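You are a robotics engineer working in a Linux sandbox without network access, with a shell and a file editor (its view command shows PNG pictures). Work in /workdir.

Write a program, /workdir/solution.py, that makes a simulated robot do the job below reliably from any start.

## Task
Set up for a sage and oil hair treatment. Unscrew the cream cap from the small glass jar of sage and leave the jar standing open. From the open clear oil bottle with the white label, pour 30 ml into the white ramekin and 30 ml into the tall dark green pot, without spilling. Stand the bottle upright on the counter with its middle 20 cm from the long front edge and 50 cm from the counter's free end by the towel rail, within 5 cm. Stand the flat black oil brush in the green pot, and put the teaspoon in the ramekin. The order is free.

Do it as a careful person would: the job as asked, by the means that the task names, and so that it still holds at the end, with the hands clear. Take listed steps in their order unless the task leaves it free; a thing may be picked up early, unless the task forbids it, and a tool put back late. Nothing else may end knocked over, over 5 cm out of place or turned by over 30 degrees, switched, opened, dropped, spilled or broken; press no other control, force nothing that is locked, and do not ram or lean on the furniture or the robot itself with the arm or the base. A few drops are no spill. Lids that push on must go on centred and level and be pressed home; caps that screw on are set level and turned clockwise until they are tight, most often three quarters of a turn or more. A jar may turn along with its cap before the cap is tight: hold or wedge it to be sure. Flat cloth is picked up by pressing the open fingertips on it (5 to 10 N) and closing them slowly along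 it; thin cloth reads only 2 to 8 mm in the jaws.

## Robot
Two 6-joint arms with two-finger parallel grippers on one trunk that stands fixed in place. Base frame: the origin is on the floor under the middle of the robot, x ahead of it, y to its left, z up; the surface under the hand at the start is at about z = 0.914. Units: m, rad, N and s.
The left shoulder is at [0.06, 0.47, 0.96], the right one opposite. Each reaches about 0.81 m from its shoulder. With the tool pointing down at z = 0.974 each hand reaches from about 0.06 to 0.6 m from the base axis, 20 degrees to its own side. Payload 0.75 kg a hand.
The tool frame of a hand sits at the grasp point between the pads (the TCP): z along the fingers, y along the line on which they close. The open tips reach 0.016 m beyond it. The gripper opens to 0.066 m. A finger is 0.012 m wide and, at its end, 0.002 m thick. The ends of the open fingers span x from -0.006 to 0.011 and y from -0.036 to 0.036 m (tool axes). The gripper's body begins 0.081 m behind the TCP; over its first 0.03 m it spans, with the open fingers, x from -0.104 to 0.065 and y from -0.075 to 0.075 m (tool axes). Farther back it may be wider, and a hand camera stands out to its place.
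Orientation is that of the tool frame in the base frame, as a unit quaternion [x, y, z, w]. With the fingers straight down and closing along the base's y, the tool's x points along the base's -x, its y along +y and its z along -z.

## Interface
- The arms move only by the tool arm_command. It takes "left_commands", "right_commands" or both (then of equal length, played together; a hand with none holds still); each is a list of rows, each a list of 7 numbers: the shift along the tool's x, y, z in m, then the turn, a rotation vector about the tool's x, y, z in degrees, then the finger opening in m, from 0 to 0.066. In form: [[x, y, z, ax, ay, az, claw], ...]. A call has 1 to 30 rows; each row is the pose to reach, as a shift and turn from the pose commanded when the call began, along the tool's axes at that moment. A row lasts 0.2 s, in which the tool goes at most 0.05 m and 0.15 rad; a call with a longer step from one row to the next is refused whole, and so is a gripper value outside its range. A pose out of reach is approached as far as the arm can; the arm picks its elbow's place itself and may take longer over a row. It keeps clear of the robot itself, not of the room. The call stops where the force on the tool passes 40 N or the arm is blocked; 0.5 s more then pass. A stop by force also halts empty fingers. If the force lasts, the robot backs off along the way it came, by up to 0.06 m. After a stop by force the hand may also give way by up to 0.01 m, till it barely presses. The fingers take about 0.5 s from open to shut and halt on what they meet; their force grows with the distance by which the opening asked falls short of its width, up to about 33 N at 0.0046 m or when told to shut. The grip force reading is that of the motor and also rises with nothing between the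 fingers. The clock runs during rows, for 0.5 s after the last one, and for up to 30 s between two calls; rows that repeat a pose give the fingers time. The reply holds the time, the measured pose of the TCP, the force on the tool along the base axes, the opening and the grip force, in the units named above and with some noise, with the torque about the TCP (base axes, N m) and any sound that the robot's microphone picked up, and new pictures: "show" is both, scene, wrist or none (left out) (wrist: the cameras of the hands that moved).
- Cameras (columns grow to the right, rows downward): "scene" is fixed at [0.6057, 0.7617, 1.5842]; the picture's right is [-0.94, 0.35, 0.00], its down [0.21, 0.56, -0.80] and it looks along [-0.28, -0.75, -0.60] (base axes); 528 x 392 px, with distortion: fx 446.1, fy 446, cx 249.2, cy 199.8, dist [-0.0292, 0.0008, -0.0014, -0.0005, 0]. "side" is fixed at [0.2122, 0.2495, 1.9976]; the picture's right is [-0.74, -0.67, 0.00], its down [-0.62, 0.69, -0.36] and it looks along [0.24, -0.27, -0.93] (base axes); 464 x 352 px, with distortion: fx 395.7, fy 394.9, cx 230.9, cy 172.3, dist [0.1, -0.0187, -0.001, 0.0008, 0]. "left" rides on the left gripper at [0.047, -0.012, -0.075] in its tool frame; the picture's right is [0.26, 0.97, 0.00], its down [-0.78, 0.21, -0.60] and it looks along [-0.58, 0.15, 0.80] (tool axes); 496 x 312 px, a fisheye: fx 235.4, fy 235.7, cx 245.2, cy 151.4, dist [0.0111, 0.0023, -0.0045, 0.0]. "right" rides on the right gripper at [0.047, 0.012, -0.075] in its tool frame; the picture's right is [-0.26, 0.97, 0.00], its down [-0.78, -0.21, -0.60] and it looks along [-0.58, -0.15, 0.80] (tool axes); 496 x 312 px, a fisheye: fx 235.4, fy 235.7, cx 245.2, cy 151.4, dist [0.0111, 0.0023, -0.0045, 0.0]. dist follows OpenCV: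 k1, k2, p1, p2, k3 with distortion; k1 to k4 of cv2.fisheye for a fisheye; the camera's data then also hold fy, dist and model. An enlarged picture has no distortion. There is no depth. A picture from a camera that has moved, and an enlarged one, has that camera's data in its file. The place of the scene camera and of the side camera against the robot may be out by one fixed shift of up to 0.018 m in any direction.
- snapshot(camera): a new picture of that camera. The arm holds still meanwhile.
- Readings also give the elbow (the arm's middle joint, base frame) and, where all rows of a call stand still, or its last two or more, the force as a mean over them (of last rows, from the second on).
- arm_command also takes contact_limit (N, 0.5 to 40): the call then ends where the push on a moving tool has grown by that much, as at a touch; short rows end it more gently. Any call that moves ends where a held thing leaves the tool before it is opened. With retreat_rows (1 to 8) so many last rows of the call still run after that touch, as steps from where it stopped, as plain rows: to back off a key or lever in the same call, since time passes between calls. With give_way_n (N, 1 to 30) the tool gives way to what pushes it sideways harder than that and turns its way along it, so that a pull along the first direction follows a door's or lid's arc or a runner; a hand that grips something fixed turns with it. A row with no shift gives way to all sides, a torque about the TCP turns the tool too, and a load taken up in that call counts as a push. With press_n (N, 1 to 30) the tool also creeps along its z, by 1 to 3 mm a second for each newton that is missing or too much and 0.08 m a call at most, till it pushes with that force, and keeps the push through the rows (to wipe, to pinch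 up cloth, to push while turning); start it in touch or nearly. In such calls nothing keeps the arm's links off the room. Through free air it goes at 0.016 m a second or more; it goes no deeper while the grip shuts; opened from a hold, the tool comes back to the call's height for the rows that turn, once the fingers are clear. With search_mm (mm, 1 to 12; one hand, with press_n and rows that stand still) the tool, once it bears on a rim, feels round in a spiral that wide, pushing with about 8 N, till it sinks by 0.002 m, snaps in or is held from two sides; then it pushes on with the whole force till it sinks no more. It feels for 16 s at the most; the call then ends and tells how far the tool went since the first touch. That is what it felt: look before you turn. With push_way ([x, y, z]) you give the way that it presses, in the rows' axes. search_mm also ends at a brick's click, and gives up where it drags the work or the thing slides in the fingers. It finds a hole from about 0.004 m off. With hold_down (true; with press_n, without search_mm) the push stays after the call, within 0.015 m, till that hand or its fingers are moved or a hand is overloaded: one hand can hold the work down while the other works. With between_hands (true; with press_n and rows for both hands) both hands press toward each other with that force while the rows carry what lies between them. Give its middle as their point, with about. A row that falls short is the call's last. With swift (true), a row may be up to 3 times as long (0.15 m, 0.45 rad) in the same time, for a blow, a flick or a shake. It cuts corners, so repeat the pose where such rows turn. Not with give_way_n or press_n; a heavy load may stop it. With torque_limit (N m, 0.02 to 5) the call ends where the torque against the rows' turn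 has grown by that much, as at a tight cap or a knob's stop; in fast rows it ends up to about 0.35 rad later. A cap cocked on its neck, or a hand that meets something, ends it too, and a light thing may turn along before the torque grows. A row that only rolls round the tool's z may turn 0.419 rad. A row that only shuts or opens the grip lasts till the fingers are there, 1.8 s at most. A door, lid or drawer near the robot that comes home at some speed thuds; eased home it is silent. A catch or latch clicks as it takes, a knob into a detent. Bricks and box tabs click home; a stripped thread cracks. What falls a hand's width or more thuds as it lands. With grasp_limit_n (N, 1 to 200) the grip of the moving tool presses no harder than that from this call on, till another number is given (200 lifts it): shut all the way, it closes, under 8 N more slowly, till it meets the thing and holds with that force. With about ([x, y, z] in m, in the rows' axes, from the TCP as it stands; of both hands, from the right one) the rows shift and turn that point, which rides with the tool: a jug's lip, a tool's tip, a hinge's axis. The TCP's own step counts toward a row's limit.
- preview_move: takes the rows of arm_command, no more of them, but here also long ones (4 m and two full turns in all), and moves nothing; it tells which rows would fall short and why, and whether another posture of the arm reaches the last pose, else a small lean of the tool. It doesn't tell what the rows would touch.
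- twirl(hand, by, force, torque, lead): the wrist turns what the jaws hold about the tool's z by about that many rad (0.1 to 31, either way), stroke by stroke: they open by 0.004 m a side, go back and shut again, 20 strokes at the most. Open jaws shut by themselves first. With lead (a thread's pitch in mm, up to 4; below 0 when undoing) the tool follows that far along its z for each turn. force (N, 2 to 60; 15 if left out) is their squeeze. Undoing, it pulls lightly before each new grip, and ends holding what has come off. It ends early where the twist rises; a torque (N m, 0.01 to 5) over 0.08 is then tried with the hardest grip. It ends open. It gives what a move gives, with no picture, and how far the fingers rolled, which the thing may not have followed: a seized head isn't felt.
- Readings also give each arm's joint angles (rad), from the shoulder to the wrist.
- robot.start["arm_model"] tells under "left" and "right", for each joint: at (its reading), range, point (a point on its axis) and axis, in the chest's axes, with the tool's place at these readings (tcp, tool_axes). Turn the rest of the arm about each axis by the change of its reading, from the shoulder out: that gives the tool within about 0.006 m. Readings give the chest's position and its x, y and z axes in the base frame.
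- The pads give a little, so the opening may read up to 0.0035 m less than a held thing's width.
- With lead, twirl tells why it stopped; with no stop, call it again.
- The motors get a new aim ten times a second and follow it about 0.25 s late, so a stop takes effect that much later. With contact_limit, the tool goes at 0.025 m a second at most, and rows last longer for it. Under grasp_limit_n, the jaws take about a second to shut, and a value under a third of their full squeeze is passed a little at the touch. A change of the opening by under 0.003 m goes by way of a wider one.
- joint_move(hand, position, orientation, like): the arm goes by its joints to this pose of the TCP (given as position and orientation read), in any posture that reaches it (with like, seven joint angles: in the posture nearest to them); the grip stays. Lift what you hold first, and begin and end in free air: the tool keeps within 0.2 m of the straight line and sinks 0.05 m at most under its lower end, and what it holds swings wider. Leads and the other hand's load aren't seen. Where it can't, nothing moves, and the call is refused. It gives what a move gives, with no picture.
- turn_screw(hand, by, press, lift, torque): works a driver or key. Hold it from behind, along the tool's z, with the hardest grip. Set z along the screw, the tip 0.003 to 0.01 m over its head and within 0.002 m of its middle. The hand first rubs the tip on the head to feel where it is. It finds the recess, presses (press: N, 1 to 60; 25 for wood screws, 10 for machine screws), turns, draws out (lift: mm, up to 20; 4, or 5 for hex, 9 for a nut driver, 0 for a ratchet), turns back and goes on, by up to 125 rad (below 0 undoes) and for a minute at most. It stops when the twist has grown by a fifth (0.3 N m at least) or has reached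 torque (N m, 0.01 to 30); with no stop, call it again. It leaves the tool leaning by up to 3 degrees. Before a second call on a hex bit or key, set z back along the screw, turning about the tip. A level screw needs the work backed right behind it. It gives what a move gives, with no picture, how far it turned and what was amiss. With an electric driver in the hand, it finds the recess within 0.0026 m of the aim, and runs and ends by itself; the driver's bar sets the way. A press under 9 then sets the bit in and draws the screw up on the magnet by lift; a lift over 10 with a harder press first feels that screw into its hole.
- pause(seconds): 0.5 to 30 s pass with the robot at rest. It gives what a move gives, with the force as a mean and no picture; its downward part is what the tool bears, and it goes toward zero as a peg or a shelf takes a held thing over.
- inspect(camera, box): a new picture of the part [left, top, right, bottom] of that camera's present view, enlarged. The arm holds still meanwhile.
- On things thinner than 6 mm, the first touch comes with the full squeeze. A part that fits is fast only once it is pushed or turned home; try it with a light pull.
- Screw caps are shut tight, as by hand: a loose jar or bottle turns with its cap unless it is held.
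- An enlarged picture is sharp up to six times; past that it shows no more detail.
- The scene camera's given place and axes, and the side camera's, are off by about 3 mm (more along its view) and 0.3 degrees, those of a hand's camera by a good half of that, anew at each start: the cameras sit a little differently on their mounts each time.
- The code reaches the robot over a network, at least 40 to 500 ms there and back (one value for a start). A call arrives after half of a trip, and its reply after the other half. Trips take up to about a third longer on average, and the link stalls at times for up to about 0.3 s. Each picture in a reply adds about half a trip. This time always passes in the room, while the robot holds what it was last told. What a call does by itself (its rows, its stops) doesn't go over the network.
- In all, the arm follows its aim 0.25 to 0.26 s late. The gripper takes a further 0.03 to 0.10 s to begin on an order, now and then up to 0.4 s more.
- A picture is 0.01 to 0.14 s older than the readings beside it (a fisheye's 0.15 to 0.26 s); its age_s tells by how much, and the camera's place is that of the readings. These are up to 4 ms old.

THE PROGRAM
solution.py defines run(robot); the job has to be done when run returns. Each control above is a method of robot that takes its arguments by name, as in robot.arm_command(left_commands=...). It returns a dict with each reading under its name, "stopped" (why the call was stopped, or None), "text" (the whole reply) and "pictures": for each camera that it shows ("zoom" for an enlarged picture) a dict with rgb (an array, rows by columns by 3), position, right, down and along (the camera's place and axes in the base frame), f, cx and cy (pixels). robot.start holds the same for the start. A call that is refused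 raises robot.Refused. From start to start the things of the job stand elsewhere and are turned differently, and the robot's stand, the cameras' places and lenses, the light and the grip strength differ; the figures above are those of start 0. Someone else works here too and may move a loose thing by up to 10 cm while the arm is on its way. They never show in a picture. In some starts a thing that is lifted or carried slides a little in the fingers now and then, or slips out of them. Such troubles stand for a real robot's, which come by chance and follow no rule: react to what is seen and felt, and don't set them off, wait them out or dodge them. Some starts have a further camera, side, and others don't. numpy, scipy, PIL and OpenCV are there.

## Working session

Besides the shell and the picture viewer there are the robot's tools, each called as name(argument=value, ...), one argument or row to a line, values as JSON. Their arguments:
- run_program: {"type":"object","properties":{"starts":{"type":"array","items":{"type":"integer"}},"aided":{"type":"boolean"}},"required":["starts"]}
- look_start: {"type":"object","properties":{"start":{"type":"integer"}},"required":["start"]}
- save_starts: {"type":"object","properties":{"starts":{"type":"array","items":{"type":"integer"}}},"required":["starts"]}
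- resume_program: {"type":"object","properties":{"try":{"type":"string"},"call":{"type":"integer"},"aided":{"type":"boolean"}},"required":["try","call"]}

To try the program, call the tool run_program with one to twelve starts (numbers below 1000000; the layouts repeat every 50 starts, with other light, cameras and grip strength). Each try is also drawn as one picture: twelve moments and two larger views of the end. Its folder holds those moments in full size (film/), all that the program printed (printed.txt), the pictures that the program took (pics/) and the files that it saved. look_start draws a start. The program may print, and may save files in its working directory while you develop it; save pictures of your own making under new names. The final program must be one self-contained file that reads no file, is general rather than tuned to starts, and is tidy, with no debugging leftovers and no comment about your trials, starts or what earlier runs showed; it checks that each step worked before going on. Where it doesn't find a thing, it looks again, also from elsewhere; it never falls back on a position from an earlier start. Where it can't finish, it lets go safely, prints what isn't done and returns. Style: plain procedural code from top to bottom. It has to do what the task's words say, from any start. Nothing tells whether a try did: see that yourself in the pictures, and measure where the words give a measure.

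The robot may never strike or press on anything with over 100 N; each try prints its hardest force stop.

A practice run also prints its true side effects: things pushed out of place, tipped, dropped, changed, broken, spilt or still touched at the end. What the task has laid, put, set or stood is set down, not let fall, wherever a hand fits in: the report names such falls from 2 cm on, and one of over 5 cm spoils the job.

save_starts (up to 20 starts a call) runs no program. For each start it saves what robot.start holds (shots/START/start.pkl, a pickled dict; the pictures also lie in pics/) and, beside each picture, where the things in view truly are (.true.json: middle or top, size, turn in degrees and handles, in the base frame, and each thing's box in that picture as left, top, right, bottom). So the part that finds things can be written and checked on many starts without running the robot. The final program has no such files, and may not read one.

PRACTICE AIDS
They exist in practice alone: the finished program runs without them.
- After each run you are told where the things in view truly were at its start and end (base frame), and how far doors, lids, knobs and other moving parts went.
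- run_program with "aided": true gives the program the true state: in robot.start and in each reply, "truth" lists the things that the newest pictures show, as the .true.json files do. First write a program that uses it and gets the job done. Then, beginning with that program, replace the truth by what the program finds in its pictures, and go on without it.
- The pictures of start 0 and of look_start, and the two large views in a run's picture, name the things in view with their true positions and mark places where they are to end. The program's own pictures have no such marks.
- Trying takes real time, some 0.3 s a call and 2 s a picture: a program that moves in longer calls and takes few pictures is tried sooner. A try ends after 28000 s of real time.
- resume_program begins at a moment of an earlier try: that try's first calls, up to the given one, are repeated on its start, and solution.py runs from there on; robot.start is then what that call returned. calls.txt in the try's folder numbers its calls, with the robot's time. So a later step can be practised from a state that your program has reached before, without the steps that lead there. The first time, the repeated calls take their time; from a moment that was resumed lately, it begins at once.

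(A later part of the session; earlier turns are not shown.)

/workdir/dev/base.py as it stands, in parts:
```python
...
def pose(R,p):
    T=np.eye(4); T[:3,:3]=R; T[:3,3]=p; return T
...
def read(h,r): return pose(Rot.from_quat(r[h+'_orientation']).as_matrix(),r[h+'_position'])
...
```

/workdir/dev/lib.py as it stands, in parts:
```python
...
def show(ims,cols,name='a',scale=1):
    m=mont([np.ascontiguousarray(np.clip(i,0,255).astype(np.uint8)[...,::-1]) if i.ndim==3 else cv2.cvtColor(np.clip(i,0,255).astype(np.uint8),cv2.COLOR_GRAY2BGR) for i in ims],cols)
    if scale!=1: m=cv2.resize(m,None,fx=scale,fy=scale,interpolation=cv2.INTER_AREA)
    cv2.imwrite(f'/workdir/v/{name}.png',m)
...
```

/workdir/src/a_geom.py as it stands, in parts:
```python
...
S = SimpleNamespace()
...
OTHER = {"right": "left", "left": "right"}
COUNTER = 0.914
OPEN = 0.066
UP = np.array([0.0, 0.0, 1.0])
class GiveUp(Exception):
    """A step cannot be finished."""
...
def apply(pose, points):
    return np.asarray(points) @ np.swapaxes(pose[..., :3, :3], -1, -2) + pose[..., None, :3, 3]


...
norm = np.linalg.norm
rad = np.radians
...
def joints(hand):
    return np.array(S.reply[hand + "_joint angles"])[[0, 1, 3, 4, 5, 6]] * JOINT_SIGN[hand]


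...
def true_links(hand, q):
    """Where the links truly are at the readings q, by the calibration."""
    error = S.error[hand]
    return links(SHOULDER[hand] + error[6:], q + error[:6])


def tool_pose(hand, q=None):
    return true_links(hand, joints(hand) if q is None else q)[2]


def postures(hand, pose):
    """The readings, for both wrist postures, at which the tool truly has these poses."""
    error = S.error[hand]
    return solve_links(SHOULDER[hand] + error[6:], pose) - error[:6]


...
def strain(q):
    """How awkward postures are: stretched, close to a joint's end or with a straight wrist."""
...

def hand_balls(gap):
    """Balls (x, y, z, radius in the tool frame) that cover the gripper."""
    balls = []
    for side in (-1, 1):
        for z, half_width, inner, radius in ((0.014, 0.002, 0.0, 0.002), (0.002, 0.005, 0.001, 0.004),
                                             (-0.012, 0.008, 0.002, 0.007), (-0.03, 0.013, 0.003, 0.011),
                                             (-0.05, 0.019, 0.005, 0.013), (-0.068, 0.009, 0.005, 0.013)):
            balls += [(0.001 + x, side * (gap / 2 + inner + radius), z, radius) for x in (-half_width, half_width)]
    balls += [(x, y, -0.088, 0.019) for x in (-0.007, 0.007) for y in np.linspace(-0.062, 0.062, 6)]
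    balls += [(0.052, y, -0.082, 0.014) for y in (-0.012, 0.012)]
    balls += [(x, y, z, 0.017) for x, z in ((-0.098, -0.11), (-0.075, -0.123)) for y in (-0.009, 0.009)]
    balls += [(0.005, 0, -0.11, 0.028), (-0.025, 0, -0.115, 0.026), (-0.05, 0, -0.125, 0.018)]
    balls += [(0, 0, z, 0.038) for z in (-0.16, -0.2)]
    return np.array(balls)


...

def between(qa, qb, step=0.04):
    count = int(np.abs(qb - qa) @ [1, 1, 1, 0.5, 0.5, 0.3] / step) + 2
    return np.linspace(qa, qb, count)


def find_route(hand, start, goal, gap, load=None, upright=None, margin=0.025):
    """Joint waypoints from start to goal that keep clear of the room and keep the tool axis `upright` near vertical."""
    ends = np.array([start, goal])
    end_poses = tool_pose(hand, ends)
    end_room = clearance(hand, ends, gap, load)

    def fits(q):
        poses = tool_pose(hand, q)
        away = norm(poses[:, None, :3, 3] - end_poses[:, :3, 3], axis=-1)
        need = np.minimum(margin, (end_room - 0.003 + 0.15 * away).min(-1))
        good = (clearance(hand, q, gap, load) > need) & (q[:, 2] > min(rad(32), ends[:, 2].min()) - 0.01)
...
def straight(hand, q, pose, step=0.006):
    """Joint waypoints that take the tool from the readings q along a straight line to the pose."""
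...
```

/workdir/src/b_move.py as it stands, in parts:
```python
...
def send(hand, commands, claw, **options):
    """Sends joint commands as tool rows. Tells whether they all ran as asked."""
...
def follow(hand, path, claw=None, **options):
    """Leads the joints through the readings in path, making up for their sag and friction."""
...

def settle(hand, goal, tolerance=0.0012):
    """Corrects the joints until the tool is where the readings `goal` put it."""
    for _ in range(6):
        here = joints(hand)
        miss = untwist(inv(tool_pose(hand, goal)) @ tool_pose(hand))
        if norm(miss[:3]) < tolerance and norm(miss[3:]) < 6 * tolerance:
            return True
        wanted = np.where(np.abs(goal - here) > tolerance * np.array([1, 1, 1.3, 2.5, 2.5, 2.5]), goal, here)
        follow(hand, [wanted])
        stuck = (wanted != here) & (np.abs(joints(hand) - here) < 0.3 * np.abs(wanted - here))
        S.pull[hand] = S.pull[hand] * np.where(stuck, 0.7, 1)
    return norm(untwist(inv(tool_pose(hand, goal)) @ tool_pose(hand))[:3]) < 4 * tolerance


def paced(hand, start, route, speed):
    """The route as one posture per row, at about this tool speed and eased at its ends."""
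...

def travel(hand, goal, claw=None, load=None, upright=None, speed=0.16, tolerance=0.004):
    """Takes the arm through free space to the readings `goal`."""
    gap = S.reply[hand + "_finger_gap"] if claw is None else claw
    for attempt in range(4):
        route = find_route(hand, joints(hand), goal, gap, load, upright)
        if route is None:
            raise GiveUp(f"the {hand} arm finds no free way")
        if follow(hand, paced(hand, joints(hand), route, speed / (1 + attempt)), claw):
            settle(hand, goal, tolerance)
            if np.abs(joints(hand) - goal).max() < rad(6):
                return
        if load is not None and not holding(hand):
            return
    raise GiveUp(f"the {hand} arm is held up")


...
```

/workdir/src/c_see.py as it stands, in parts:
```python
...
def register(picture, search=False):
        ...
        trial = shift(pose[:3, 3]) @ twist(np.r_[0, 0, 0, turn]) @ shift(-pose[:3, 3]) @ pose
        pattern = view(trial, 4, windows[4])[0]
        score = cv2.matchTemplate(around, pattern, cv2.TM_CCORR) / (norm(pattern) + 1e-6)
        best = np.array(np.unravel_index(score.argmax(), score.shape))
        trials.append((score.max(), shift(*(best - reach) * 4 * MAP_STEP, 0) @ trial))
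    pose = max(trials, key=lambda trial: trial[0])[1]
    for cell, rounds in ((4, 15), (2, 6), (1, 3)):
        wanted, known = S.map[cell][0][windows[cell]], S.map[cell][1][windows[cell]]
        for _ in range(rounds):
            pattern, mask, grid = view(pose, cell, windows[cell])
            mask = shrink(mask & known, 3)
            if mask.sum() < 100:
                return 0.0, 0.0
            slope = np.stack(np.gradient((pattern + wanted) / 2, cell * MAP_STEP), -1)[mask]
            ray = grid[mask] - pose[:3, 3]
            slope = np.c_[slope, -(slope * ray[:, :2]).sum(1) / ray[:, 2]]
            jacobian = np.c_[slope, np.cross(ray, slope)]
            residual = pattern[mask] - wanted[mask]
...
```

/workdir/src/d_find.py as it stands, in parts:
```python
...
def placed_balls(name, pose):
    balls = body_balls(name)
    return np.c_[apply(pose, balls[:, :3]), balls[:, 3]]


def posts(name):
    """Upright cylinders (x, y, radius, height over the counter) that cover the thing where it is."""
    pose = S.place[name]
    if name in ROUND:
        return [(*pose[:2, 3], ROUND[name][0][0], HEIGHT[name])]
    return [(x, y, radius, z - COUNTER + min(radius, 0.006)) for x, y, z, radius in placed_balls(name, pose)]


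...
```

```bash
cd /workdir; cat src/e_oil.py dev/common.py dev/e3.py dev/dbg.py dev/mk.sh dev/lib.py
```

```text
# ---------------------------------------------------------------- the bottle seen from close by

WINDOW_MIDDLE, WINDOW_HALF = rad(90), rad(65)
BOTTLE_RADIUS, OIL_RADIUS = 0.0242, 0.0228
BOTTLE_PROFILE = np.array([(0.024, 0.098), (0.0225, 0.106), (0.0185, 0.114), (0.0105, 0.122), (0.0105, BOTTLE_TOP)])


def on_wall(angles, heights, radius=BOTTLE_RADIUS):
    return np.stack(np.broadcast_arrays(radius * np.cos(angles), radius * np.sin(angles), heights), -1)


def label_edges(name, eye):
    """The bottle's sides, and the edges of its label and of the label's brown band on the side toward the eye."""
    facing, half = np.arctan2(eye[1], eye[0]), np.arccos(BOTTLE_RADIUS / norm(eye[:2]))
    heights = np.linspace(LABEL_FOOT, LABEL_TOP, 21)
    ends = [angle for angle in WINDOW_MIDDLE + np.array([-1, 1]) * WINDOW_HALF if abs(wrap(angle - facing)) < half - 0.15]
    lines = [(on_wall(angle, heights), spin(2, angle)[:3, 0] + spin(2, angle)[:3, 1], SOLID)
             for angle in [facing - half, facing + half, *ends]]
    for angle in facing + np.arange(0.15 - half, half - 0.2, 0.08):
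        if abs(wrap(angle + 0.04 - WINDOW_MIDDLE)) > WINDOW_HALF + 0.1:
            lines += [(on_wall(angle + np.array([0, 0.08]), z), UP, SOLID) for z in (LABEL_FOOT, BAND_FOOT, LABEL_TOP)]
    return edge_points(lines, eye)


def fit_bottle(picture, pose, spread):
    """The bottle's pose in a picture from its side, and how well its edges fit.

    The spread is for shifts toward the camera, across and up, then for turns about these three ways.
    """
    bare = dict(picture, plain=2 * picture["even"], colours=np.ones_like(picture["colours"]),
                free=np.ones_like(picture["free"]))
    for scale in (1, 0.4):
        eye = apply(inv(pose), [picture["pose"][:3, 3]])[0]
        frame = shift(0, 0, 0.05) @ spin(2, np.arctan2(eye[1], eye[0]))
        change, quality, _ = fit("bottle", [(bare, pose)], scale * np.array(spread), frame, label_edges)
        pose = pose @ change
    return pose, quality


def oil_level(picture, pose):
    """How high the oil stands in the nearly upright bottle, seen beside the label. None if it does not show."""
    eye = apply(inv(pose), [picture["pose"][:3, 3]])[0]
    angles = np.arctan2(eye[1], eye[0]) + rad(np.arange(-52, 53, 1.0))
    angles = angles[np.abs(wrap(angles - WINDOW_MIDDLE)) < WINDOW_HALF - rad(7)]
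    if len(angles) < 8:
        return None
    levels = np.arange(0.024, 0.097, 0.0002)
    points = apply(pose, on_wall(angles, 0.0, OIL_RADIUS))
    rise = (pose[2, 3] + levels[:, None] * pose[2, 2] - points[:, 2]) / pose[2, 2]
    wall = sample(picture, np.log(picture["even"] + 0.05), points + rise[..., None] * pose[:3, 2])[0]
    return levels,wall

TN={'jar':'sage jar','bottle':'coconut oil bottle','ramekin':'oil dish','pot':'brush pot','brush':'oil brush','spoon':'teaspoon','cap':'spice jar lid'}
DIM={'jar':(.023,.099),'bottle':(.024,.14),'ramekin':(.045,.046),'pot':(.033,.1),'cap':(.023,.016)}
def posts(name):
    x,y,yaw=S.place[name]
    if name in DIM: return [(x,y,*DIM[name])]
    L={'brush':.09,'spoon':.06}[name]
    return [(x+d*np.cos(yaw),y+d*np.sin(yaw),.016,.014) for d in np.linspace(-L,L,6)]
def from_truth(names=('jar','bottle','ramekin','pot','brush','spoon')):
    for n in names:
        t=S.truth[TN[n]]; S.place[n]=np.array([*t['centre'][:2],rad(t['yaw'])])
def heading(hand,p): return np.arctan2(p[1]-SHOULDER[hand][1],p[0]-SHOULDER[hand][0])
def start(robot):
    S.robot=robot; S.reply=robot.start; S.command={}; S.pull={}; S.claw={h:OPEN for h in HANDS}
    S.error={h:np.zeros(9) for h in HANDS}; S.sightings={h:[] for h in HANDS}; S.map_placed=False; S.place={}
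    for h in HANDS: restart_command(h); S.pull[h]*=0
    S.fixed={c:dict(p,camera=c,pose=camera_pose(p)) for c,p in robot.start['pictures'].items() if c not in HANDS}
    c=S.truth['counter front']['top']; S.edge=c[0]-.135; S.end=c[1]+.78
    from_truth()
    cam='side'; pics=[]
    for x in (S.edge+.08,S.edge+.3):
        for y in (-.42,-.1,.22):
            p=fixed_picture(cam,[[x+a,y+b,COUNTER] for a in(-.12,.12) for b in (-.17,.17)])
            if p: pics.append(p)
    pics.append(S.fixed[cam])
    build_map(pics); register(S.fixed['scene'],False)
    views=[]
    for h in HANDS:
        sg=1 if h=='left' else -1
        for x,y,z,dy,pitch,roll in ((.33,.22,1.12,0,90,0),(.42,.12,1.12,0,65,0),(.48,.08,1.16,-30,30,-90),(.45,.16,1.16,30,30,90),(.4,.16,1.16,0,45,150)):
            p=np.array([x,sg*y,z]); T=shift(p)@aim(heading(h,p)+rad(dy)*sg,rad(pitch),rad(roll)*-sg)
            o=postures(h,T); q=o[strain(o).argmin()]
            say(h,np.degrees(q).round(),strain(o))
            travel(h,q,tolerance=.05); views.append(hand_picture(h))
        travel(h,READY,tolerance=.05)
    x=place_map(pics+views+[S.fixed['scene']]); say('map',x[:4],np.degrees(x[4:10]).round(1),x[10:13],np.degrees(x[13:19]).round(1),x[19:])
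    build_map(pics)
    c=S.truth['counter front']['top']; S.edge=c[0]-.135; S.end=c[1]+.78
def miss(h,T): 
    m=tool_pose(h); return ((m[:3,3]-T[:3,3])*1000).round(1),np.degrees(untwist(inv(T)@m)[3:]).round(2)
def around(c,r,z0,z1): return [[c[0]+a,c[1]+b,z] for a in(-r,r) for b in(-r,r) for z in(z0,z1)]
def hand_zoom(h,box):
    z=dict(call('inspect',camera=h,box=box)['pictures']['zoom'],camera=h); z['pose']=tool_pose(h)@inv(read_pose(h))@camera_pose(z); z['n']=len(LOG); z['tool']={k:tool_pose(k) for k in HANDS}; PICS.append(z); return z
def bottle_balls(G):
    P=np.array([(0,0,z,r) for z,r in ((.02,.027),(.05,.026),(.085,.026),(.128,.014))]); P[:,:3]=apply(inv(G),P[:,:3]); return P
def main(robot):
    start(robot); h='right'
    b=S.place['bottle']; B=shift(b[0],b[1],COUNTER)
    yaw,pitch=combos(heading(h,b)+rad(np.arange(-70,71,10)),rad([22,28]))
    G=shift(0,0,.06)@aim(yaw,pitch)@shift(0,0,.006)
    q=postures(h,B@G); q2=postures(h,B@G@shift(0,0,-.07))
    room=np.minimum(clearance(h,q,OPEN,skip=('bottle',)),clearance(h,q2,OPEN))
    cost=strain(q)+strain(q2)+np.maximum(0,.025-room)*200+.3*np.abs(yaw-heading(h,b))+pitch+5*(yaw<heading(h,b))
    i,k=np.unravel_index(np.nanargmin(cost),cost.shape); say('grasp',cost[i,k],room[i,k],np.degrees(q[i,k]).round(),np.degrees(pitch[k]))
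    G=G[k]; travel(h,q2[i,k],tolerance=.0015); say(*miss(h,B@G@shift(0,0,-.07))); hand_picture(h)
    from_truth(); say(S.place['bottle'],b); b=S.place['bottle']; B=shift(b[0],b[1],COUNTER)
    glide(h,B@G@shift(0,0,-.07))
    glide(h,B@G,tolerance=None); say('in',*miss(h,B@G)); settle(h,nearest(postures(h,B@G),joints(h))); say('in',*miss(h,B@G)); hand_picture(h)
    say('gap',fingers(h,0),S.reply[h+'_finger_force'],*miss(h,B@G)); hand_picture(h)
    G=inv(B)@tool_pose(h); del S.place['bottle']; load=bottle_balls(G); up=inv(G)[:3,2]
    glide(h,shift(0,0,.03)@tool_pose(h),tolerance=.003); hand_picture(h); say('lifted',S.reply[h+'_finger_gap'],S.truth[TN['bottle']])
    r=S.place['ramekin']; 
    yaw,pp=combos(heading(h,r)+rad(np.arange(-60,61,10)),rad([15,20,25,30]))
    rolls=rad(np.arange(0,125,2.))
    T=aim(yaw[:,None],pp[:,None],rolls); Bo=T@inv(G); tilt=np.arccos(Bo[...,2,2])
    kk=np.abs(tilt-rad(80)).argmin(1); Bk=Bo[np.arange(len(yaw)),kk]; mouth=apply(Bk,[[0,0,.14]])[:,0]
    P=np.r_[r[:2],COUNTER+.046+.045]-mouth; T=shift(P)[:,None]@T
    q=postures(h,T[:,0]); Q=q[:,:,None]+rolls[::5,None]*[0,0,0,0,0,1]
    room=clearance(h,Q,.046,load).min(-1); cost=strain(Q).max(-1)+np.maximum(0,.02-room)*200+.2*np.abs(q-joints(h)).sum(-1)
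    i,k=np.unravel_index(np.nanargmin(cost),cost.shape); q=q[i,k]; say('pour',cost[i,k],room[i,k],np.degrees(q).round(),np.degrees(pp[k]))
    travel(h,q,load=load,upright=up,speed=.1,tolerance=.0015)
    def tiltnow(q=None): return np.degrees(np.arccos((tool_pose(h,q)@inv(G))[2,2]))
    def roll_to(t,rate):
        q=joints(h); qs=q+np.outer(rad(np.arange(-130,130,.05)),[0,0,0,0,0,1]); qs=qs[(qs[:,5]>=q0[5]-.01)&(qs[:,5]<q0[5]+2.3)]
        g=qs[np.abs(np.degrees(np.arccos((tool_pose(h,qs)@inv(G))[:,2,2]))-t).argmin()]
        n=int(abs(g[5]-q[5])/rad(rate)/.2)+1; follow(h,list(np.linspace(q,g,n+1)[1:]))
    q0=joints(h)
    # left hand watches
    mid=(tool_pose(h)[:3,3]+np.r_[r[:2],COUNTER+.08])/2
    hand_picture(h); fixed_picture('scene',around(mid,.07,COUNTER,COUNTER+.15))
    roll_to(60,25); say('tilt',tiltnow(),S.truth[TN['bottle']]); hand_picture(h)
    for t in (72,76,78,80,82,84,86):
        roll_to(t,5); say('tilt',tiltnow()); 
        hand_picture(h); fixed_picture('scene',around(mid,.07,COUNTER,COUNTER+.13)); say(S.truth[TN['bottle']])
        call('pause',seconds=3); fixed_picture('side',around(r,.045,COUNTER,COUNTER+.05)); say('tilt',tiltnow())
    hand_picture(h)
    roll_to(0,25); hand_picture(h); hand_zoom(h,[130,60,370,300]); fixed_picture('scene',around(mid,.07,COUNTER,COUNTER+.15)); fixed_picture('scene',around(r,.045,COUNTER,COUNTER+.05))
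    say(S.truth)
def run(robot): guarded(main,robot)


# ======== debugging layer (not part of the final program)
import pickle, time as _time
LOG=[]; TXT=[]
def say(*a):
    TXT.append(f"[{len(LOG)} t={S.reply['clock']:.0f}] "+' '.join(np.array2string(x,precision=4,suppress_small=True,max_line_width=200) if isinstance(x,np.ndarray) else (f'{x:.4g}' if isinstance(x,float) else str(x)) for x in a))
_call=call
def call(control,**arguments):
    r=_call(control,**arguments)
    LOG.append(dict(control=control,args=arguments,r=r))
    if control not in('snapshot','inspect'):
        ex=[l for l in r['text'].split('\n') if l.strip() and not l.startswith(('left_','right_','chest','clock','stops so far')) and 'allow' not in l]
        if ex: say('REPLY',control,' | '.join(ex)[:400])
    if r.get('truth'): S.truth.update({t['name']:t for t in r['truth']})
    return r
PICS=[]
_hp=hand_picture; _reg=register; _fp=fixed_picture
def register(picture,search=False):
    a=picture['pose']; m=_reg(picture,search); j=untwist(inv(a)@picture['pose'])
    say('  reg',picture.get('camera'),search,round(m[0],2),int(m[1]),(j[:3]*1000).round(1),np.degrees(j[3:]).round(1)); return m
def hand_picture(hand):
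    p=_hp(hand); p['n']=len(LOG); p['q']={h:joints(h) for h in HANDS}; p['tool']={h:tool_pose(h) for h in HANDS}; PICS.append(p); return p
def fixed_picture(camera,points=None):
    p=_fp(camera,points)
    if p is not None: p['n']=len(LOG); p['q']={h:joints(h) for h in HANDS}; p['tool']={h:tool_pose(h) for h in HANDS}; PICS.append(p)
    return p
def dump():
    st={k:v for k,v in S.__dict__.items() if k not in('robot','map')}
    log=[dict(e,r={k:v for k,v in e['r'].items() if k!='pictures'}) for e in LOG]
    pickle.dump(dict(start=S.robot.start,log=log,pics=PICS,S=st),open('log.pkl','wb'))
    open('trace.txt','w').write('\n'.join(TXT)+'\n')
def guarded(f,robot):
    import traceback
    S.truth={t['name']:t for t in robot.start.get('truth',[])}
    t0=_time.time()
    try: f(robot)
    except Exception:
        TXT.append(traceback.format_exc()); print(traceback.format_exc()[-600:])
    TXT.append(f'real {_time.time()-t0:.0f} cpu {_time.process_time():.0f}')
    dump()
#!/bin/bash
cd /workdir; cat src/a_geom.py src/b_move.py src/c_see.py dev/dbg.py dev/common.py dev/$1.py > solution.py; python3 -m py_compile solution.py; date
# offline access to the library and to logged runs
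import sys,pickle,json,os,glob,numpy as np,cv2
sys.path.insert(0,'/workdir/dev')
from mont import mont
for f in sorted(glob.glob('/workdir/src/[a-y]_*.py')): exec(compile(open(f).read(),f,'exec'))
def load(run):
    d=pickle.load(open(f'/workdir/runs/{run}/log.pkl','rb')); S.__dict__.update(d['S']); return d
def show(ims,cols,name='a',scale=1):
    m=mont([np.ascontiguousarray(np.clip(i,0,255).astype(np.uint8)[...,::-1]) if i.ndim==3 else cv2.cvtColor(np.clip(i,0,255).astype(np.uint8),cv2.COLOR_GRAY2BGR) for i in ims],cols)
    if scale!=1: m=cv2.resize(m,None,fx=scale,fy=scale,interpolation=cv2.INTER_AREA)
    cv2.imwrite(f'/workdir/v/{name}.png',m)
def draw(im,pic,pts,col=(255,0,255),k=1):
    for u in project(pic,np.asarray(pts)).reshape(-1,2):
        if np.isfinite(u).all() and abs(u).max()<5000: cv2.circle(im,tuple(int(v) for v in np.round(((u+.5)*k-.5)*16)),8,col,-1,cv2.LINE_AA,4)
np.set_printoptions(precision=4,suppress=True,linewidth=170)
TN={'jar':'sage jar','bottle':'coconut oil bottle','ramekin':'oil dish','pot':'brush pot','brush':'oil brush','spoon':'teaspoon','cap':'spice jar lid'}
SHOTS=sorted(int(n) for n in os.listdir('/workdir/shots'))
def shot(n):
    st=pickle.load(open(f'/workdir/shots/{n}/start.pkl','rb')); T={}; B={}
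    for c in ('side','scene'):
        th=json.load(open(f'/workdir/shots/{n}/pics/000_{c}.true.json'))['things']; T.update({t['name']:t for t in th}); B[c]={t['name']:t['box'] for t in th if 'box' in t}
    P={c:dict(p,camera=c,pose=camera_pose(p)) for c,p in st['pictures'].items()}
    return st,T,B,P
def ring(r,z,n=24):
    a=np.arange(n)*2*np.pi/n; return np.c_[r*np.cos(a),r*np.sin(a),np.full(n,z)]
def fix_shift(T,B,P):
    'moves the fixed cameras so that the true boxes fit'
    for c in B:
        def res(x):
            out=[]
            for k in ('jar','bottle','ramekin','pot','cap'):
                if TN[k] in B[c]:
                    t=T[TN[k]]; sx,sy,sz=np.array(t['size'])/2
                    pts=apply(shift(t['centre'])@spin(2,rad(t['yaw'])),np.array(combos([-sx,sx],[-sy,sy],[-sz,sz])).T)
                    u=project(dict(P[c],pose=shift(x)@P[c]['pose']),pts); b=np.array(B[c][TN[k]])
                    out+=list((u.min(0)+u.max(0))/2-(b[:2]+b[2:])/2)
            return np.r_[out,x/.01]
        x=least_squares(res,np.zeros(3),x_scale=.01,loss='soft_l1').x; P[c]['pose']=shift(x)@P[c]['pose']
def layouts():
    f='/workdir/dev/layouts.pkl'
    if not os.path.exists(f):
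        L=[]
        for n in range(50):
            st,T,B,P=shot(n); e=T['counter front']['top']
            L.append(dict(edge=e[0]-.135,end=e[1]+.78,place={k:np.r_[T[TN[k]]['centre'][:2],rad(T[TN[k]]['yaw'])] for k in TN if k!='cap'}))
        pickle.dump(L,open(f,'wb'))
    return pickle.load(open(f,'rb'))
```

View /workdir/start0/pics/000_scene.png

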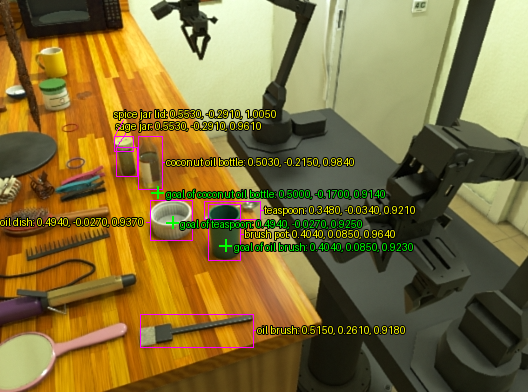

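View /workdir/start0/pics/000_side.png

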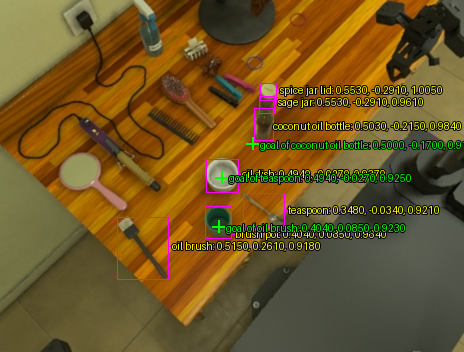

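```bash
cd /workdir; cat dev/t_find.py dev/tf.sh dev/fake.py dev/mont.py; ls runs/008_start3; head -c 3000 runs/008_start3/trace.txt
```

```text
exec(open('/workdir/dev/lib.py').read())
import time
cams=sys.argv[1].split(','); ns=[int(a) for a in sys.argv[2:]] or SHOTS
from collections import defaultdict
R=defaultdict(list); t0=time.time()
for n in ns:
    st,T,B,P=shot(n); fix_shift(T,B,P); e=T['counter front']['top']
    S.reply=st; S.error={h:np.zeros(9) for h in HANDS}; S.held={}; S.place={}
    pics=[prepare(P[c]) for c in cams]; find_counter(pics); R['counter'].append([(S.edge-e[0]+.135)*1000,(S.end-e[1]-.78)*1000]); assert abs(T['counter front']['yaw'])==180
    if max(map(abs,R['counter'][-1]))>12: print(n,'counter',np.round(R['counter'][-1]))
    for k in ('pot','ramekin','jar','bottle','brush','spoon'):
        r=find(k,pics); t=T[TN[k]]
        if not r: print(n,k,'none'); continue
        p=r[0][-1]; S.place[k]=p; d=(p[:2,3]-t['centre'][:2])*1000; dy=np.degrees(wrap(np.arctan2(p[1,0],p[0,0])-rad(t['yaw'])))*(k in FLAT)
        if norm(d)>10 or abs(dy)>8: print(n,k,d.round(),round(dy),[np.round(x[1:4],2).tolist() for x in r]); continue
        R[k].append([norm(d),abs(dy),*r[0][1:4],r[1][1] if len(r)>1 else 0])
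print('counter',np.percentile(R.pop('counter'),[0,10,50,90,100],axis=0).T.round())
for k in R: print(k.ljust(8),len(R[k]),' | '.join(' '.join(f'{v:.2f}' for v in col) for col in np.percentile(R[k],[0,50,100],axis=0).T))
print(time.time()-t0)
(timeout 550 python3 dev/t_find.py $1 $(seq 0 34) 2>&1 | tail -30 > v/o1.txt) & timeout 550 python3 dev/t_find.py $1 $(seq 35 49) 50 53 64 65 66 67 68 103 151 202 304 555 1006 2007 5008 10009 77710 123411 500012 999913 2>&1 | tail -40 | cut -c1-150; wait; cat v/o1.txt
# kinematic stand-in for the robot: catches crashes in the logic
import sys,pickle,json,numpy as np,importlib.util
spec=importlib.util.spec_from_file_location('sol','/workdir/solution.py'); M=importlib.util.module_from_spec(spec); spec.loader.exec_module(M)
class Fake:
    class Refused(Exception): pass
    def __init__(s,n):
        s.start=pickle.load(open(f'/workdir/shots/{n}/start.pkl','rb')); s.start['truth']=json.load(open(f'/workdir/shots/{n}/pics/000_scene.true.json'))['things']
        s.r={k:v for k,v in s.start.items() if k not in('pictures','arm_model')}; s.r['text']=''
        s.q={h:np.array(s.r[h+'_joint angles'])[[0,1,3,4,5,6]]*M.JOINT_SIGN[h] for h in M.HANDS}
    def arm_command(s,**kw):
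        for h in M.HANDS:
            rows=kw.get(h+'_commands')
            if not rows: continue
            assert len(rows)<=30
            T0=M.links(M.SHOULDER[h],s.q[h])[2]; P=T0
            for row in rows:
                T=T0@M.twist(np.r_[row[:3],np.radians(row[3:6])]); d=M.untwist(M.inv(P)@T); P=T
                assert M.norm(d[:3])<=.05 and M.norm(d[3:])<=.15,d
                s.q[h]=M.nearest(M.solve_links(M.SHOULDER[h],T),s.q[h]); assert not np.isnan(s.q[h]).any()
            s.r=dict(s.r); q=s.q[h]*M.JOINT_SIGN[h]; s.r[h+'_joint angles']=[q[0],q[1],0,*q[2:]]; s.r[h+'_position']=T[:3,3]; s.r[h+'_orientation']=M.Rotation.from_matrix(T[:3,:3]).as_quat()
            s.r[h+'_finger_gap']=rows[-1][6] or .045; s.r['clock']+=.2*len(rows)+.5
        return s.r
    def pause(s,seconds): return s.r
    def twirl(s,**kw): return s.r
    def snapshot(s,camera): return dict(text='',pictures={camera:s.start['pictures'][camera]})
    def inspect(s,camera,box): return dict(text='',pictures={'zoom':s.start['pictures'][camera]})
if __name__=='__main__':
    import os; os.chdir('/workdir/v')
    def reg(p,search=False): return .9,500
    M._reg=reg
    hp=M.hand_picture
    def hand_picture(h):
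        p=dict(M.S.robot.start['pictures'][h],camera=h); p['pose']=M.tool_pose(h); M.S.sightings[h].append((M.joints(h),M.tool_pose(h),1.)); return p
    M.hand_picture=hand_picture
    M.run(Fake(int(sys.argv[1]))); print(open('trace.txt').read()[:int(sys.argv[2]) if len(sys.argv)>2 else 3000])
import pickle,sys,numpy as np,cv2
def mont(ims,cols):
    h=max(i.shape[0] for i in ims); w=max(i.shape[1] for i in ims)
    rows=(len(ims)+cols-1)//cols
    o=np.zeros((rows*h,cols*w,3),np.uint8)
    for k,i in enumerate(ims):
        r,c=divmod(k,cols); o[r*h:r*h+i.shape[0],c*w:c*w+i.shape[1]]=i
    return o
if __name__=='__main__':
    cam=sys.argv[1]; ss=[int(a) for a in sys.argv[3:]]
    ims=[]
    for s in ss:
        st=pickle.load(open(f'shots/{s}/start.pkl','rb'))
        im=st['pictures'][cam]['rgb'][:,:,::-1].copy()
        cv2.putText(im,str(s),(5,20),0,0.7,(255,0,255),2)
        ims.append(im)
    cv2.imwrite(sys.argv[2],mont(ims,3))
calls.txt
film
film.png
log.pkl
pics
printed.txt
solution.py
trace.txt
[6 t=0]   reg scene False 0.87 1796 [-5.7  5.5  0.8] [-0.   0.3 -0.2]
[6 t=0] right [ 43.   3.  75.  -0. 102.  -0.] [0.0044    inf]
[8 t=6]   reg right True 0.87 1380 [-5.1  4.6 -1.7] [ 1.7  1.  -2.3]
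[8 t=6] right [45. 11. 68. -0. 74.  3.] [ 0. inf]
[10 t=10]   reg right False 0.78 989 [-0.5  0.6 -0.7] [ 0.2 -0.1 -0.1]
[10 t=10] right [  32.   13.   73.   47.   50. -145.] [0.     0.1449]
[12 t=16]   reg right False 0.91 419 [ 1.6 -0.6 -1.2] [ 0.1  0.2 -0.7]
[12 t=16] right [ 53.  -1.  92. -51.  50. 156.] [0.0647 0.1317]
[15 t=26]   reg right False 0.84 1035 [0.9 0.4 0.7] [ 0.  -0.1 -0.1]
[15 t=26] right [ 43.  -8.  92.  -1.  50. 154.] [0.0229    inf]
[17 t=29]   reg right False 0.87 1604 [2.4 1.3 0.9] [ 0.  -0.2 -0. ]
[18 t=35] left [-43.   3.  75.   0. 102.   0.] [0.0044    inf]
[20 t=38]   reg left True 0.87 774 [ 4.2 -0.6 -5.4] [-0.2 -4.5 -6.4]
[20 t=38] left [-47.  15.  63.   8.  79.   1.] [ 0. inf]
[22 t=42]   reg left False 0.89 944 [ 0.5  1.4 -0. ] [0.1 0.2 0.1]
[22 t=42] left [-34.  16.  70. -38.  53. 147.] [0.     0.1761]
[24 t=48]   reg left False 0.89 432 [-2.5 -1.6 -2.2] [0.5 0.5 0.1]
[24 t=48] left [ -55.    2.   88.   58.   54. -151.] [0.0028 0.1058]
[27 t=58]   reg left False 0.87 689 [-3.   0.1  0.2] [-0.4 -0.2  0. ]
[27 t=58] left [ -46.   -6.   90.    8.   53. -150.] [ 0. inf]
[29 t=62]   reg left False 0.88 1232 [-0.6  1.6  0.2] [ 0.4 -0.   0.1]
[30 t=67] map [-0.003  -0.007  -0.004  -0.0012] [-0.5 -0.1 -0.  -0.   2.  -2.8] [ 0.0014 -0.0032  0.0009] [ 1.9 -0.5 -0.  -7.3 -1.6 -1.9] [-0.001   0.0042  0.0002]
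[30 t=67] grasp 2.843 0.01333 [ 31.  16. 112.   2. -18.   1.] 22
[33 t=74] [-0.5  0.4 -1.2] [-0.22  0.01 -0.05]
[34 t=74]   reg right False 0.36 208 [ 20.9  15.3 -10.4] [ 1.7 -3.1 -0.6]
[34 t=74] [ 0.543 -0.194  1.117] [ 0.543 -0.194  1.117]
[39 t=81] in [0.3 0.9 1.6] [-0.45 -0.22 -0.01]
[42 t=84] in [-0.1  0.3  0.5] [ 0.18 -0.04  0.27]
[43 t=84]   reg right False 0.33 192 [13.6 -0.9 -1.3] [ 0.2 -2.5 -1.5]
[44 t=85] gap 0.0426 30.8 [-0.9  0.7  0.1] [-0.03 -0.22  0.07]
[45 t=85]   reg right False 0.34 175 [10.  -3.9  1.9] [-0.5 -1.4 -0.9]
[48 t=89]   reg right False 0.44 168 [ 6.6 -3.9  2.9] [ 0.2 -1.2 -1.4]
[48 t=89] lifted 0.0426 {'name': 'coconut oil bottle', 'centre': [0.54, -0.189, 1.016], 'size': [0.048, 0.048, 0.14], 'yaw': 64.0, 'tilt': 1, 'foot_top_z': [0.945, 1.086]}
[48 t=89] pour 4.331 0.001096 [46. 46. 52. 10. 21. -9.] 30
[56 t=100]   reg right False 0.38 211 [14.1 -4.8  9. ] [-0.1 -0.9 -0.5]
[58 t=104] tilt 59.81 {'name': 'coconut oil bottle', 'centre': [0.558, 0.046, 0.997], 'size': [0.048, 0.048, 0.14], 'yaw': 47.0, 'tilt': 59, 'foot_top_z': [0.937, 1.057]}
[59 t=104]   reg right False 0.15 183 [-13.2  -7.8   9.2] [-4.3  1.8 -1.3]
[60 t=108] tilt 71.98
[61 t=108]   reg right False 0.09 259 [16.1 19.6 -7.1] [ 5.7 -2.3 -0.5]
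[62 t=108] {'name': 'coconut oil bottle', 'centre': [0.557, 0.044, 0.995], 'size': [0.048, 0.048, 0.14], 'yaw': 38.0, 'tilt': 71, 'foot_top_z': [0.947, 1.043]}
[64 t=113] tilt 72.02
[65 t=11
```

```bash
cd /workdir; cp -r src /workdir/dev/src_bak1; python3 - <<'EOF'
import re
p='src/a_geom.py'; s=open(p).read()
a=s.index('def hand_balls'); b=s.index('def between')
s=s[:a]+'''BODY_BALLS = np.array([(x, y, -0.088, 0.019) for x in (-0.007, 0.007) for y in np.linspace(-0.062, 0.062, 6)]
                      + [(0.052, y, -0.082, 0.014) for y in (-0.012, 0.012)]
                      + [(x, y, z, 0.017) for x, z in ((-0.098, -0.11), (-0.075, -0.123)) for y in (-0.009, 0.009)]
                      + [(0.005, 0, -0.11, 0.028), (-0.025, 0, -0.115, 0.026), (-0.05, 0, -0.125, 0.018),
                         (0, 0, -0.16, 0.038), (0, 0, -0.2, 0.038)])
FOREARM_BALLS = np.array([(-d, 0, 0.005, 0.042) for d in (0.05, 0.1, 0.16, 0.23, 0.3)])


def finger_balls(gap):
    """Balls (x, y, z, radius in the tool frame) that cover the fingers."""
    stations = ((0.014, 0.002, 0.0, 0.002), (0.002, 0.005, 0.001, 0.004), (-0.012, 0.008, 0.002, 0.007),
                (-0.03, 0.013, 0.003, 0.011), (-0.05, 0.019, 0.005, 0.013), (-0.068, 0.009, 0.005, 0.013))
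    return np.array([(0.001 + x, side * (gap / 2 + inner + radius), z, radius) for side in (-1, 1)
                     for z, half_width, inner, radius in stations for x in (-half_width, half_width)])


def arm_balls(hand, q, gap, load=None):
    """Centres and radii of the balls that cover the forearm, the hand and its load (name, pose in the tool)."""
    _, wrist, tool = true_links(hand, q)
    balls = np.vstack([BODY_BALLS, finger_balls(gap)] + ([placed_balls(*load)] if load else []))
    centres = np.concatenate([apply(wrist, FOREARM_BALLS[:, :3]), apply(tool, balls[:, :3])], -2)
    return centres, np.r_[FOREARM_BALLS[:, 3], balls[:, 3]]


def room_clearance(centres, radii, touch=(), first_toucher=0):
    """The least distance of the balls from the counter, the things on it and the clutter at its back.

    The balls from `first_toucher` on may touch what is named in `touch`.
    """
    x, y, z = np.moveaxis(centres - COUNTER * UP, -1, 0)
    excused = 1.0 * (np.arange(len(radii)) >= first_toucher)
    free = np.minimum(np.minimum(S.edge + 0.43 - x, np.maximum(S.edge + 0.31 - x, z - 0.04)), z + 0.04)
    free = np.minimum(free, np.maximum(z, np.maximum(S.edge - x, y - S.end)) + excused * ("counter" in touch))
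    for name in S.place:
        for px, py, radius, top in posts(name):
            side, over = np.hypot(x - px, y - py) - radius, z - top
            distance = np.hypot(np.maximum(side, 0), np.maximum(over, 0)) + np.minimum(np.maximum(side, over), 0)
            free = np.minimum(free, distance + excused * (name in touch))
    return (free - radii).min(-1)


def clearance(hand, q, gap, load=None, touch=()):
    """The room round the arm at the readings q. Its fingers and its load may touch what is named in `touch`."""
    centres, radii = arm_balls(hand, q, gap, load)
    free = room_clearance(centres, radii, touch, len(FOREARM_BALLS) + len(BODY_BALLS))
    if "other arm" not in touch:
        others, other_radii = arm_balls(OTHER[hand], joints(OTHER[hand]), OPEN)
        for other, radius in zip(others[::3], other_radii[::3]):
            free = np.minimum(free, (norm(centres - other, axis=-1) - radii).min(-1) - radius - 0.015)
    return free


def rate(hand, poses, gap, load=None, touch=()):
    """The cost of each option, which is a run of tool poses, and the postures that go with it."""
    q = postures(hand, poses)
    cost = strain(q).max(-1) + 4 * np.maximum(0, np.abs(np.diff(q, axis=-2)).max((-1, -2)) - 0.6)
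    usable = cost < 10
    room = clearance(hand, q[usable], gap, load, touch).min(-1)
    cost[usable] += np.where(room > 0.002, (np.maximum(0, 0.025 - room) / 0.01) ** 2, np.inf)
    cost[~usable] = np.inf
    return cost.min(0), np.where((cost[0] <= cost[1])[:, None, None], q[0], q[1])


'''+s[b:]
s=s.replace('''def find_route(hand, start, goal, gap, load=None, upright=None, margin=0.025):
    """Joint waypoints from start to goal that keep clear of the room and keep the tool axis `upright` near vertical."""
''','''def find_route(hand, start, goal, gap, load=None, margin=0.025):
    """Joint waypoints from start to goal that keep clear of the room and keep a round load nearly upright."""
    upright = load[1][:3, 2] if load and load[0] in ROUND else None
''')
open(p,'w').write(s)

p='src/b_move.py'; s=open(p).read()
s=s.replace('def settle(hand, goal, tolerance=0.0012):','def settle(hand, goal, tolerance=0.0012, rounds=6):').replace('for _ in range(6):\n        here','for _ in range(rounds):\n        here')
a=s.index('def travel')
s=s[:a]+'''def travel(hand, goal, claw=None, tolerance=0.004):
    """Takes the arm through free space to the readings `goal`."""
    gap = S.reply[hand + "_finger_gap"] if claw is None else claw
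    load = S.held.get(hand)
    for attempt in range(4):
        route = find_route(hand, joints(hand), goal, gap, load)
        if route is None:
            raise GiveUp(f"the {hand} arm finds no free way")
        done = follow(hand, paced(hand, joints(hand), route, (0.13 if load else 0.18) / (1 + attempt)), claw)
        check_grip(hand)
        if done:
            settle(hand, goal, tolerance)
            if np.abs(joints(hand) - goal).max() < rad(6):
                return
    raise GiveUp(f"the {hand} arm is held up")


def glide(hand, pose, step=0.008, tolerance=0.0015, rounds=6):
    """Moves the tool in a straight line to the pose."""
    for _ in range(3):
        path = straight(hand, joints(hand), pose, step)
        done = follow(hand, path)
        check_grip(hand)
        if done:
            return settle(hand, path[-1], tolerance, rounds)
    return False


def fingers(hand, claw):
    send(hand, [S.command[hand]] * 2, claw)
    return S.reply[hand + "_finger_gap"]


def check_grip(hand):
    if hand in S.held and S.reply[hand + "_finger_gap"] < 0.35 * WIDTH[S.held[hand][0]]:
        name, grip = S.held.pop(hand)
        S.lost[name] = tool_pose(hand) @ grip
        raise GiveUp(f"the {name} slipped out of the fingers")
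'''
open(p,'w').write(s)
EOF
cat > /tmp/vol.py <<'EOF'
exec(open('/workdir/dev/lib.py').read())
prof=np.array([(0.0228,0.005),(0.0228,0.098),(0.0213,0.106),(0.0173,0.114),(0.0093,0.122),(0.009,0.14)])
z=np.arange(.005,.14,.0005); r=np.interp(z,prof[:,1],prof[:,0])
def kept(t,head=0):
    h=(.14*np.cos(t)-.009*np.sin(t)+head-z*np.cos(t))/np.sin(t); u=np.clip(h/r,-1,1)
    return (r*r*(np.arcsin(u)+u*np.sqrt(1-u*u)+np.pi/2)).sum()*.0005*1e6
for t in (76,78,80,81.5,82,84,86,88,90,92): print(t,[round(kept(rad(t),h),1) for h in (0,.002,.004)])
print(np.pi*.0228**2*(.0785-.005)*1e6)
EOF
python3 /tmp/vol.py; python3 - <<'EOF'
exec(open('/workdir/dev/lib.py').read())
for run in ('008_start0','008_start3'):
    d=load(run)
    print([(i,p['camera'],p['n']) for i,p in enumerate(d['pics'])])
EOF
sed -n 38,75p runs/008_start3/trace.txt | cut -c1-150; grep -v reg runs/008_start0/trace.txt | sed -n 20,50p | cut -c1-150
```

```text
76 [np.float64(137.7), np.float64(145.8), np.float64(153.3)]
78 [np.float64(126.5), np.float64(136.0), np.float64(144.9)]
80 [np.float64(113.6), np.float64(123.7), np.float64(133.6)]
81.5 [np.float64(103.4), np.float64(113.8), np.float64(124.1)]
82 [np.float64(99.9), np.float64(110.4), np.float64(120.8)]
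84 [np.float64(85.8), np.float64(96.4), np.float64(107.0)]
86 [np.float64(71.7), np.float64(82.2), np.float64(92.9)]
88 [np.float64(57.8), np.float64(68.1), np.float64(78.7)]
90 [np.float64(44.5), np.float64(54.3), np.float64(64.6)]
92 [np.float64(32.1), np.float64(41.2), np.float64(51.1)]
120.03472609059567
[(0, 'side', 1), (1, 'side', 2), (2, 'side', 3), (3, 'side', 4), (4, 'side', 5), (5, 'side', 6), (6, 'right', 8), (7, 'right', 10), (8, 'right', 12), (9, 'right', 15), (10, 'right', 17), (11, 'left', 20), (12, 'left', 22), (13, 'left', 24), (14, 'left', 27), (15, 'left', 29), (16, 'right', 33), (17, 'right', 43), (18, 'right', 45), (19, 'right', 48), (20, 'right', 53), (21, 'scene', 54), (22, 'right', 56), (23, 'right', 58), (24, 'scene', 59), (25, 'side', 61), (26, 'right', 63), (27, 'scene', 64), (28, 'side', 66), (29, 'right', 68), (30, 'scene', 69), (31, 'side', 71), (32, 'right', 73), (33, 'scene', 74), (34, 'side', 76), (35, 'right', 78), (36, 'scene', 79), (37, 'side', 81), (38, 'right', 83), (39, 'scene', 84), (40, 'side', 86), (41, 'right', 88), (42, 'scene', 89), (43, 'side', 91), (44, 'right', 92), (45, 'right', 94), (46, 'right', 95), (47, 'scene', 96), (48, 'scene', 97)]
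[(0, 'side', 1), (1, 'side', 2), (2, 'side', 3), (3, 'side', 4), (4, 'side', 5), (5, 'side', 6), (6, 'right', 8), (7, 'right', 10), (8, 'right', 12), (9, 'right', 15), (10, 'right', 17), (11, 'left', 20), (12, 'left', 22), (13, 'left', 24), (14, 'left', 27), (15, 'left', 29), (16, 'right', 34), (17, 'right', 43), (18, 'right', 45), (19, 'right', 48), (20, 'right', 56), (21, 'scene', 57), (22, 'right', 59), (23, 'right', 61), (24, 'scene', 62), (25, 'side', 64), (26, 'right', 66), (27, 'scene', 67), (28, 'side', 69), (29, 'right', 71), (30, 'scene', 72), (31, 'side', 74), (32, 'right', 76), (33, 'scene', 77), (34, 'side', 79), (35, 'right', 81), (36, 'scene', 82), (37, 'side', 84), (38, 'right', 86), (39, 'scene', 87), (40, 'side', 89), (41, 'right', 91), (42, 'scene', 92), (43, 'side', 94), (44, 'right', 95), (45, 'right', 97), (46, 'right', 98), (47, 'scene', 99), (48, 'scene', 100)]
[60 t=108] tilt 71.98
[61 t=108]   reg right False 0.09 259 [16.1 19.6 -7.1] [ 5.7 -2.3 -0.5]
[62 t=108] {'name': 'coconut oil bottle', 'centre': [0.557, 0.044, 0.995], 'size': [0.048, 0.048, 0.14], 'yaw': 38.0, 'tilt': 71, 'foot_top_z': [0.947
[64 t=113] tilt 72.02
[65 t=115] tilt 76.38
[66 t=115]   reg right False 0.18 259 [ 5.4 11.3 -0.5] [ 3.2 -1.2  0.1]
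[67 t=115] {'name': 'coconut oil bottle', 'centre': [0.557, 0.044, 0.997], 'size': [0.048, 0.048, 0.14], 'yaw': 35.0, 'tilt': 76, 'foot_top_z': [0.954
[69 t=119] tilt 76.45
[70 t=121] tilt 77.93
[71 t=121]   reg right False 0.13 285 [16.  12.2 -4.3] [ 3.9 -2.9 -0.5]
[72 t=121] {'name': 'coconut oil bottle', 'centre': [0.557, 0.043, 0.998], 'size': [0.048, 0.048, 0.14], 'yaw': 34.0, 'tilt': 77, 'foot_top_z': [0.957
[74 t=126] tilt 77.95
[75 t=127] tilt 79.84
[76 t=127]   reg right False 0.17 279 [10.8  6.1 -0.6] [ 2.4 -2.  -0.4]
[77 t=127] {'name': 'coconut oil bottle', 'centre': [0.557, 0.043, 0.999], 'size': [0.048, 0.048, 0.14], 'yaw': 32.0, 'tilt': 79, 'foot_top_z': [0.961
[79 t=132] tilt 79.86
[80 t=133] tilt 81.99
[81 t=133]   reg right False 0.13 306 [22.5 17.7 -6.9] [ 5.5 -3.2 -1.8]
[82 t=133] {'name': 'coconut oil bottle', 'centre': [0.556, 0.043, 1.0], 'size': [0.048, 0.048, 0.14], 'yaw': 31.0, 'tilt': 81, 'foot_top_z': [0.964, 
[84 t=138] tilt 82.02
[85 t=140] tilt 84.29
[86 t=140]   reg right False 0.14 283 [18.5 20.3 -4.1] [ 5.3 -2.8 -1.2]
[87 t=140] {'name': 'coconut oil bottle', 'centre': [0.556, 0.043, 1.002], 'size': [0.048, 0.048, 0.14], 'yaw': 29.0, 'tilt': 84, 'foot_top_z': [0.968
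[89 t=144] tilt 84.29
[90 t=146] tilt 85.9
[91 t=146]   reg right False 0.14 297 [20.9 18.3 -4.6] [ 3.4 -4.1 -0.4]
[92 t=146] {'name': 'coconut oil bottle', 'centre': [0.556, 0.043, 1.002], 'size': [0.048, 0.048, 0.14], 'yaw': 28.0, 'tilt': 85, 'foot_top_z': [0.972
[94 t=150] tilt 86.08
[95 t=150]   reg right False 0.04 322 [ 34.9  32.2 -10.5] [ 4.3 -6.1  0.3]
[97 t=156]   reg right False 0.4 162 [ 1.3 -8.9  8.3] [-0.7  1.4 -0.1]
[100 t=156] {'sage jar': {'name': 'sage jar', 'centre': [0.559, -0.31, 0.961], 'size': [0.041, 0.041, 0.094], 'yaw': -1.0, 'tilt': 0, 'foot_top_z': [0
real 704 cpu 10
[55 t=97] tilt 59.38 {'name': 'coconut oil bottle', 'centre': [0.433, 0.003, 0.997], 'size': [0.048, 0.048, 0.14], 'yaw': 77.0, 'tilt': 59, 'foot_top_
[57 t=101] tilt 72.23
[59 t=101] {'name': 'coconut oil bottle', 'centre': [0.434, 0.003, 0.998], 'size': [0.048, 0.048, 0.14], 'yaw': 70.0, 'tilt': 72, 'foot_top_z': [0.952
[61 t=105] tilt 72.15
[62 t=106] tilt 76.21
[64 t=106] {'name': 'coconut oil bottle', 'centre': [0.434, 0.002, 0.999], 'size': [0.048, 0.048, 0.14], 'yaw': 68.0, 'tilt': 76, 'foot_top_z': [0.958
[66 t=110] tilt 76.34
[67 t=112] tilt 77.84
[69 t=112] {'name': 'coconut oil bottle', 'centre': [0.434, 0.002, 1.0], 'size': [0.048, 0.048, 0.14], 'yaw': 67.0, 'tilt': 78, 'foot_top_z': [0.961, 
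[71 t=116] tilt 77.81
[72 t=117] tilt 79.98
[74 t=117] {'name': 'coconut oil bottle', 'centre': [0.435, 0.002, 1.002], 'size': [0.048, 0.048, 0.14], 'yaw': 66.0, 'tilt': 80, 'foot_top_z': [0.965
[76 t=121] tilt 79.93
[77 t=123] tilt 81.76
[79 t=123] {'name': 'coconut oil bottle', 'centre': [0.434, 0.002, 1.002], 'size': [0.048, 0.048, 0.14], 'yaw': 65.0, 'tilt': 82, 'foot_top_z': [0.968
[81 t=127] tilt 81.93
[82 t=128] tilt 84.19
[84 t=128] {'name': 'coconut oil bottle', 'centre': [0.434, 0.001, 1.003], 'size': [0.048, 0.048, 0.14], 'yaw': 64.0, 'tilt': 84, 'foot_top_z': [0.972
[86 t=132] tilt 84.05
[87 t=134] tilt 85.9
[89 t=134] {'name': 'coconut oil bottle', 'centre': [0.435, 0.001, 1.004], 'size': [0.048, 0.048, 0.14], 'yaw': 63.0, 'tilt': 86, 'foot_top_z': [0.975
[91 t=138] tilt 85.9
[97 t=143] {'sage jar': {'name': 'sage jar', 'centre': [0.553, -0.291, 0.961], 'size': [0.041, 0.041, 0.094], 'yaw': 159.0, 'tilt': 0, 'foot_top_z': [
real 662 cpu 10
```

```bash
cd /workdir; python3 - <<'EOF'
exec(open('/workdir/dev/lib.py').read())
ims=[]
for run in ('008_start0','008_start3'):
    d=load(run)
    for i in (16,19,45):
        p=d['pics'][i]; ims.append(cv2.resize(p['rgb'][:, 90:400],None,fx=1.4,fy=1.4))
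show(ims,3)
EOF
```

```text
(no output)
```

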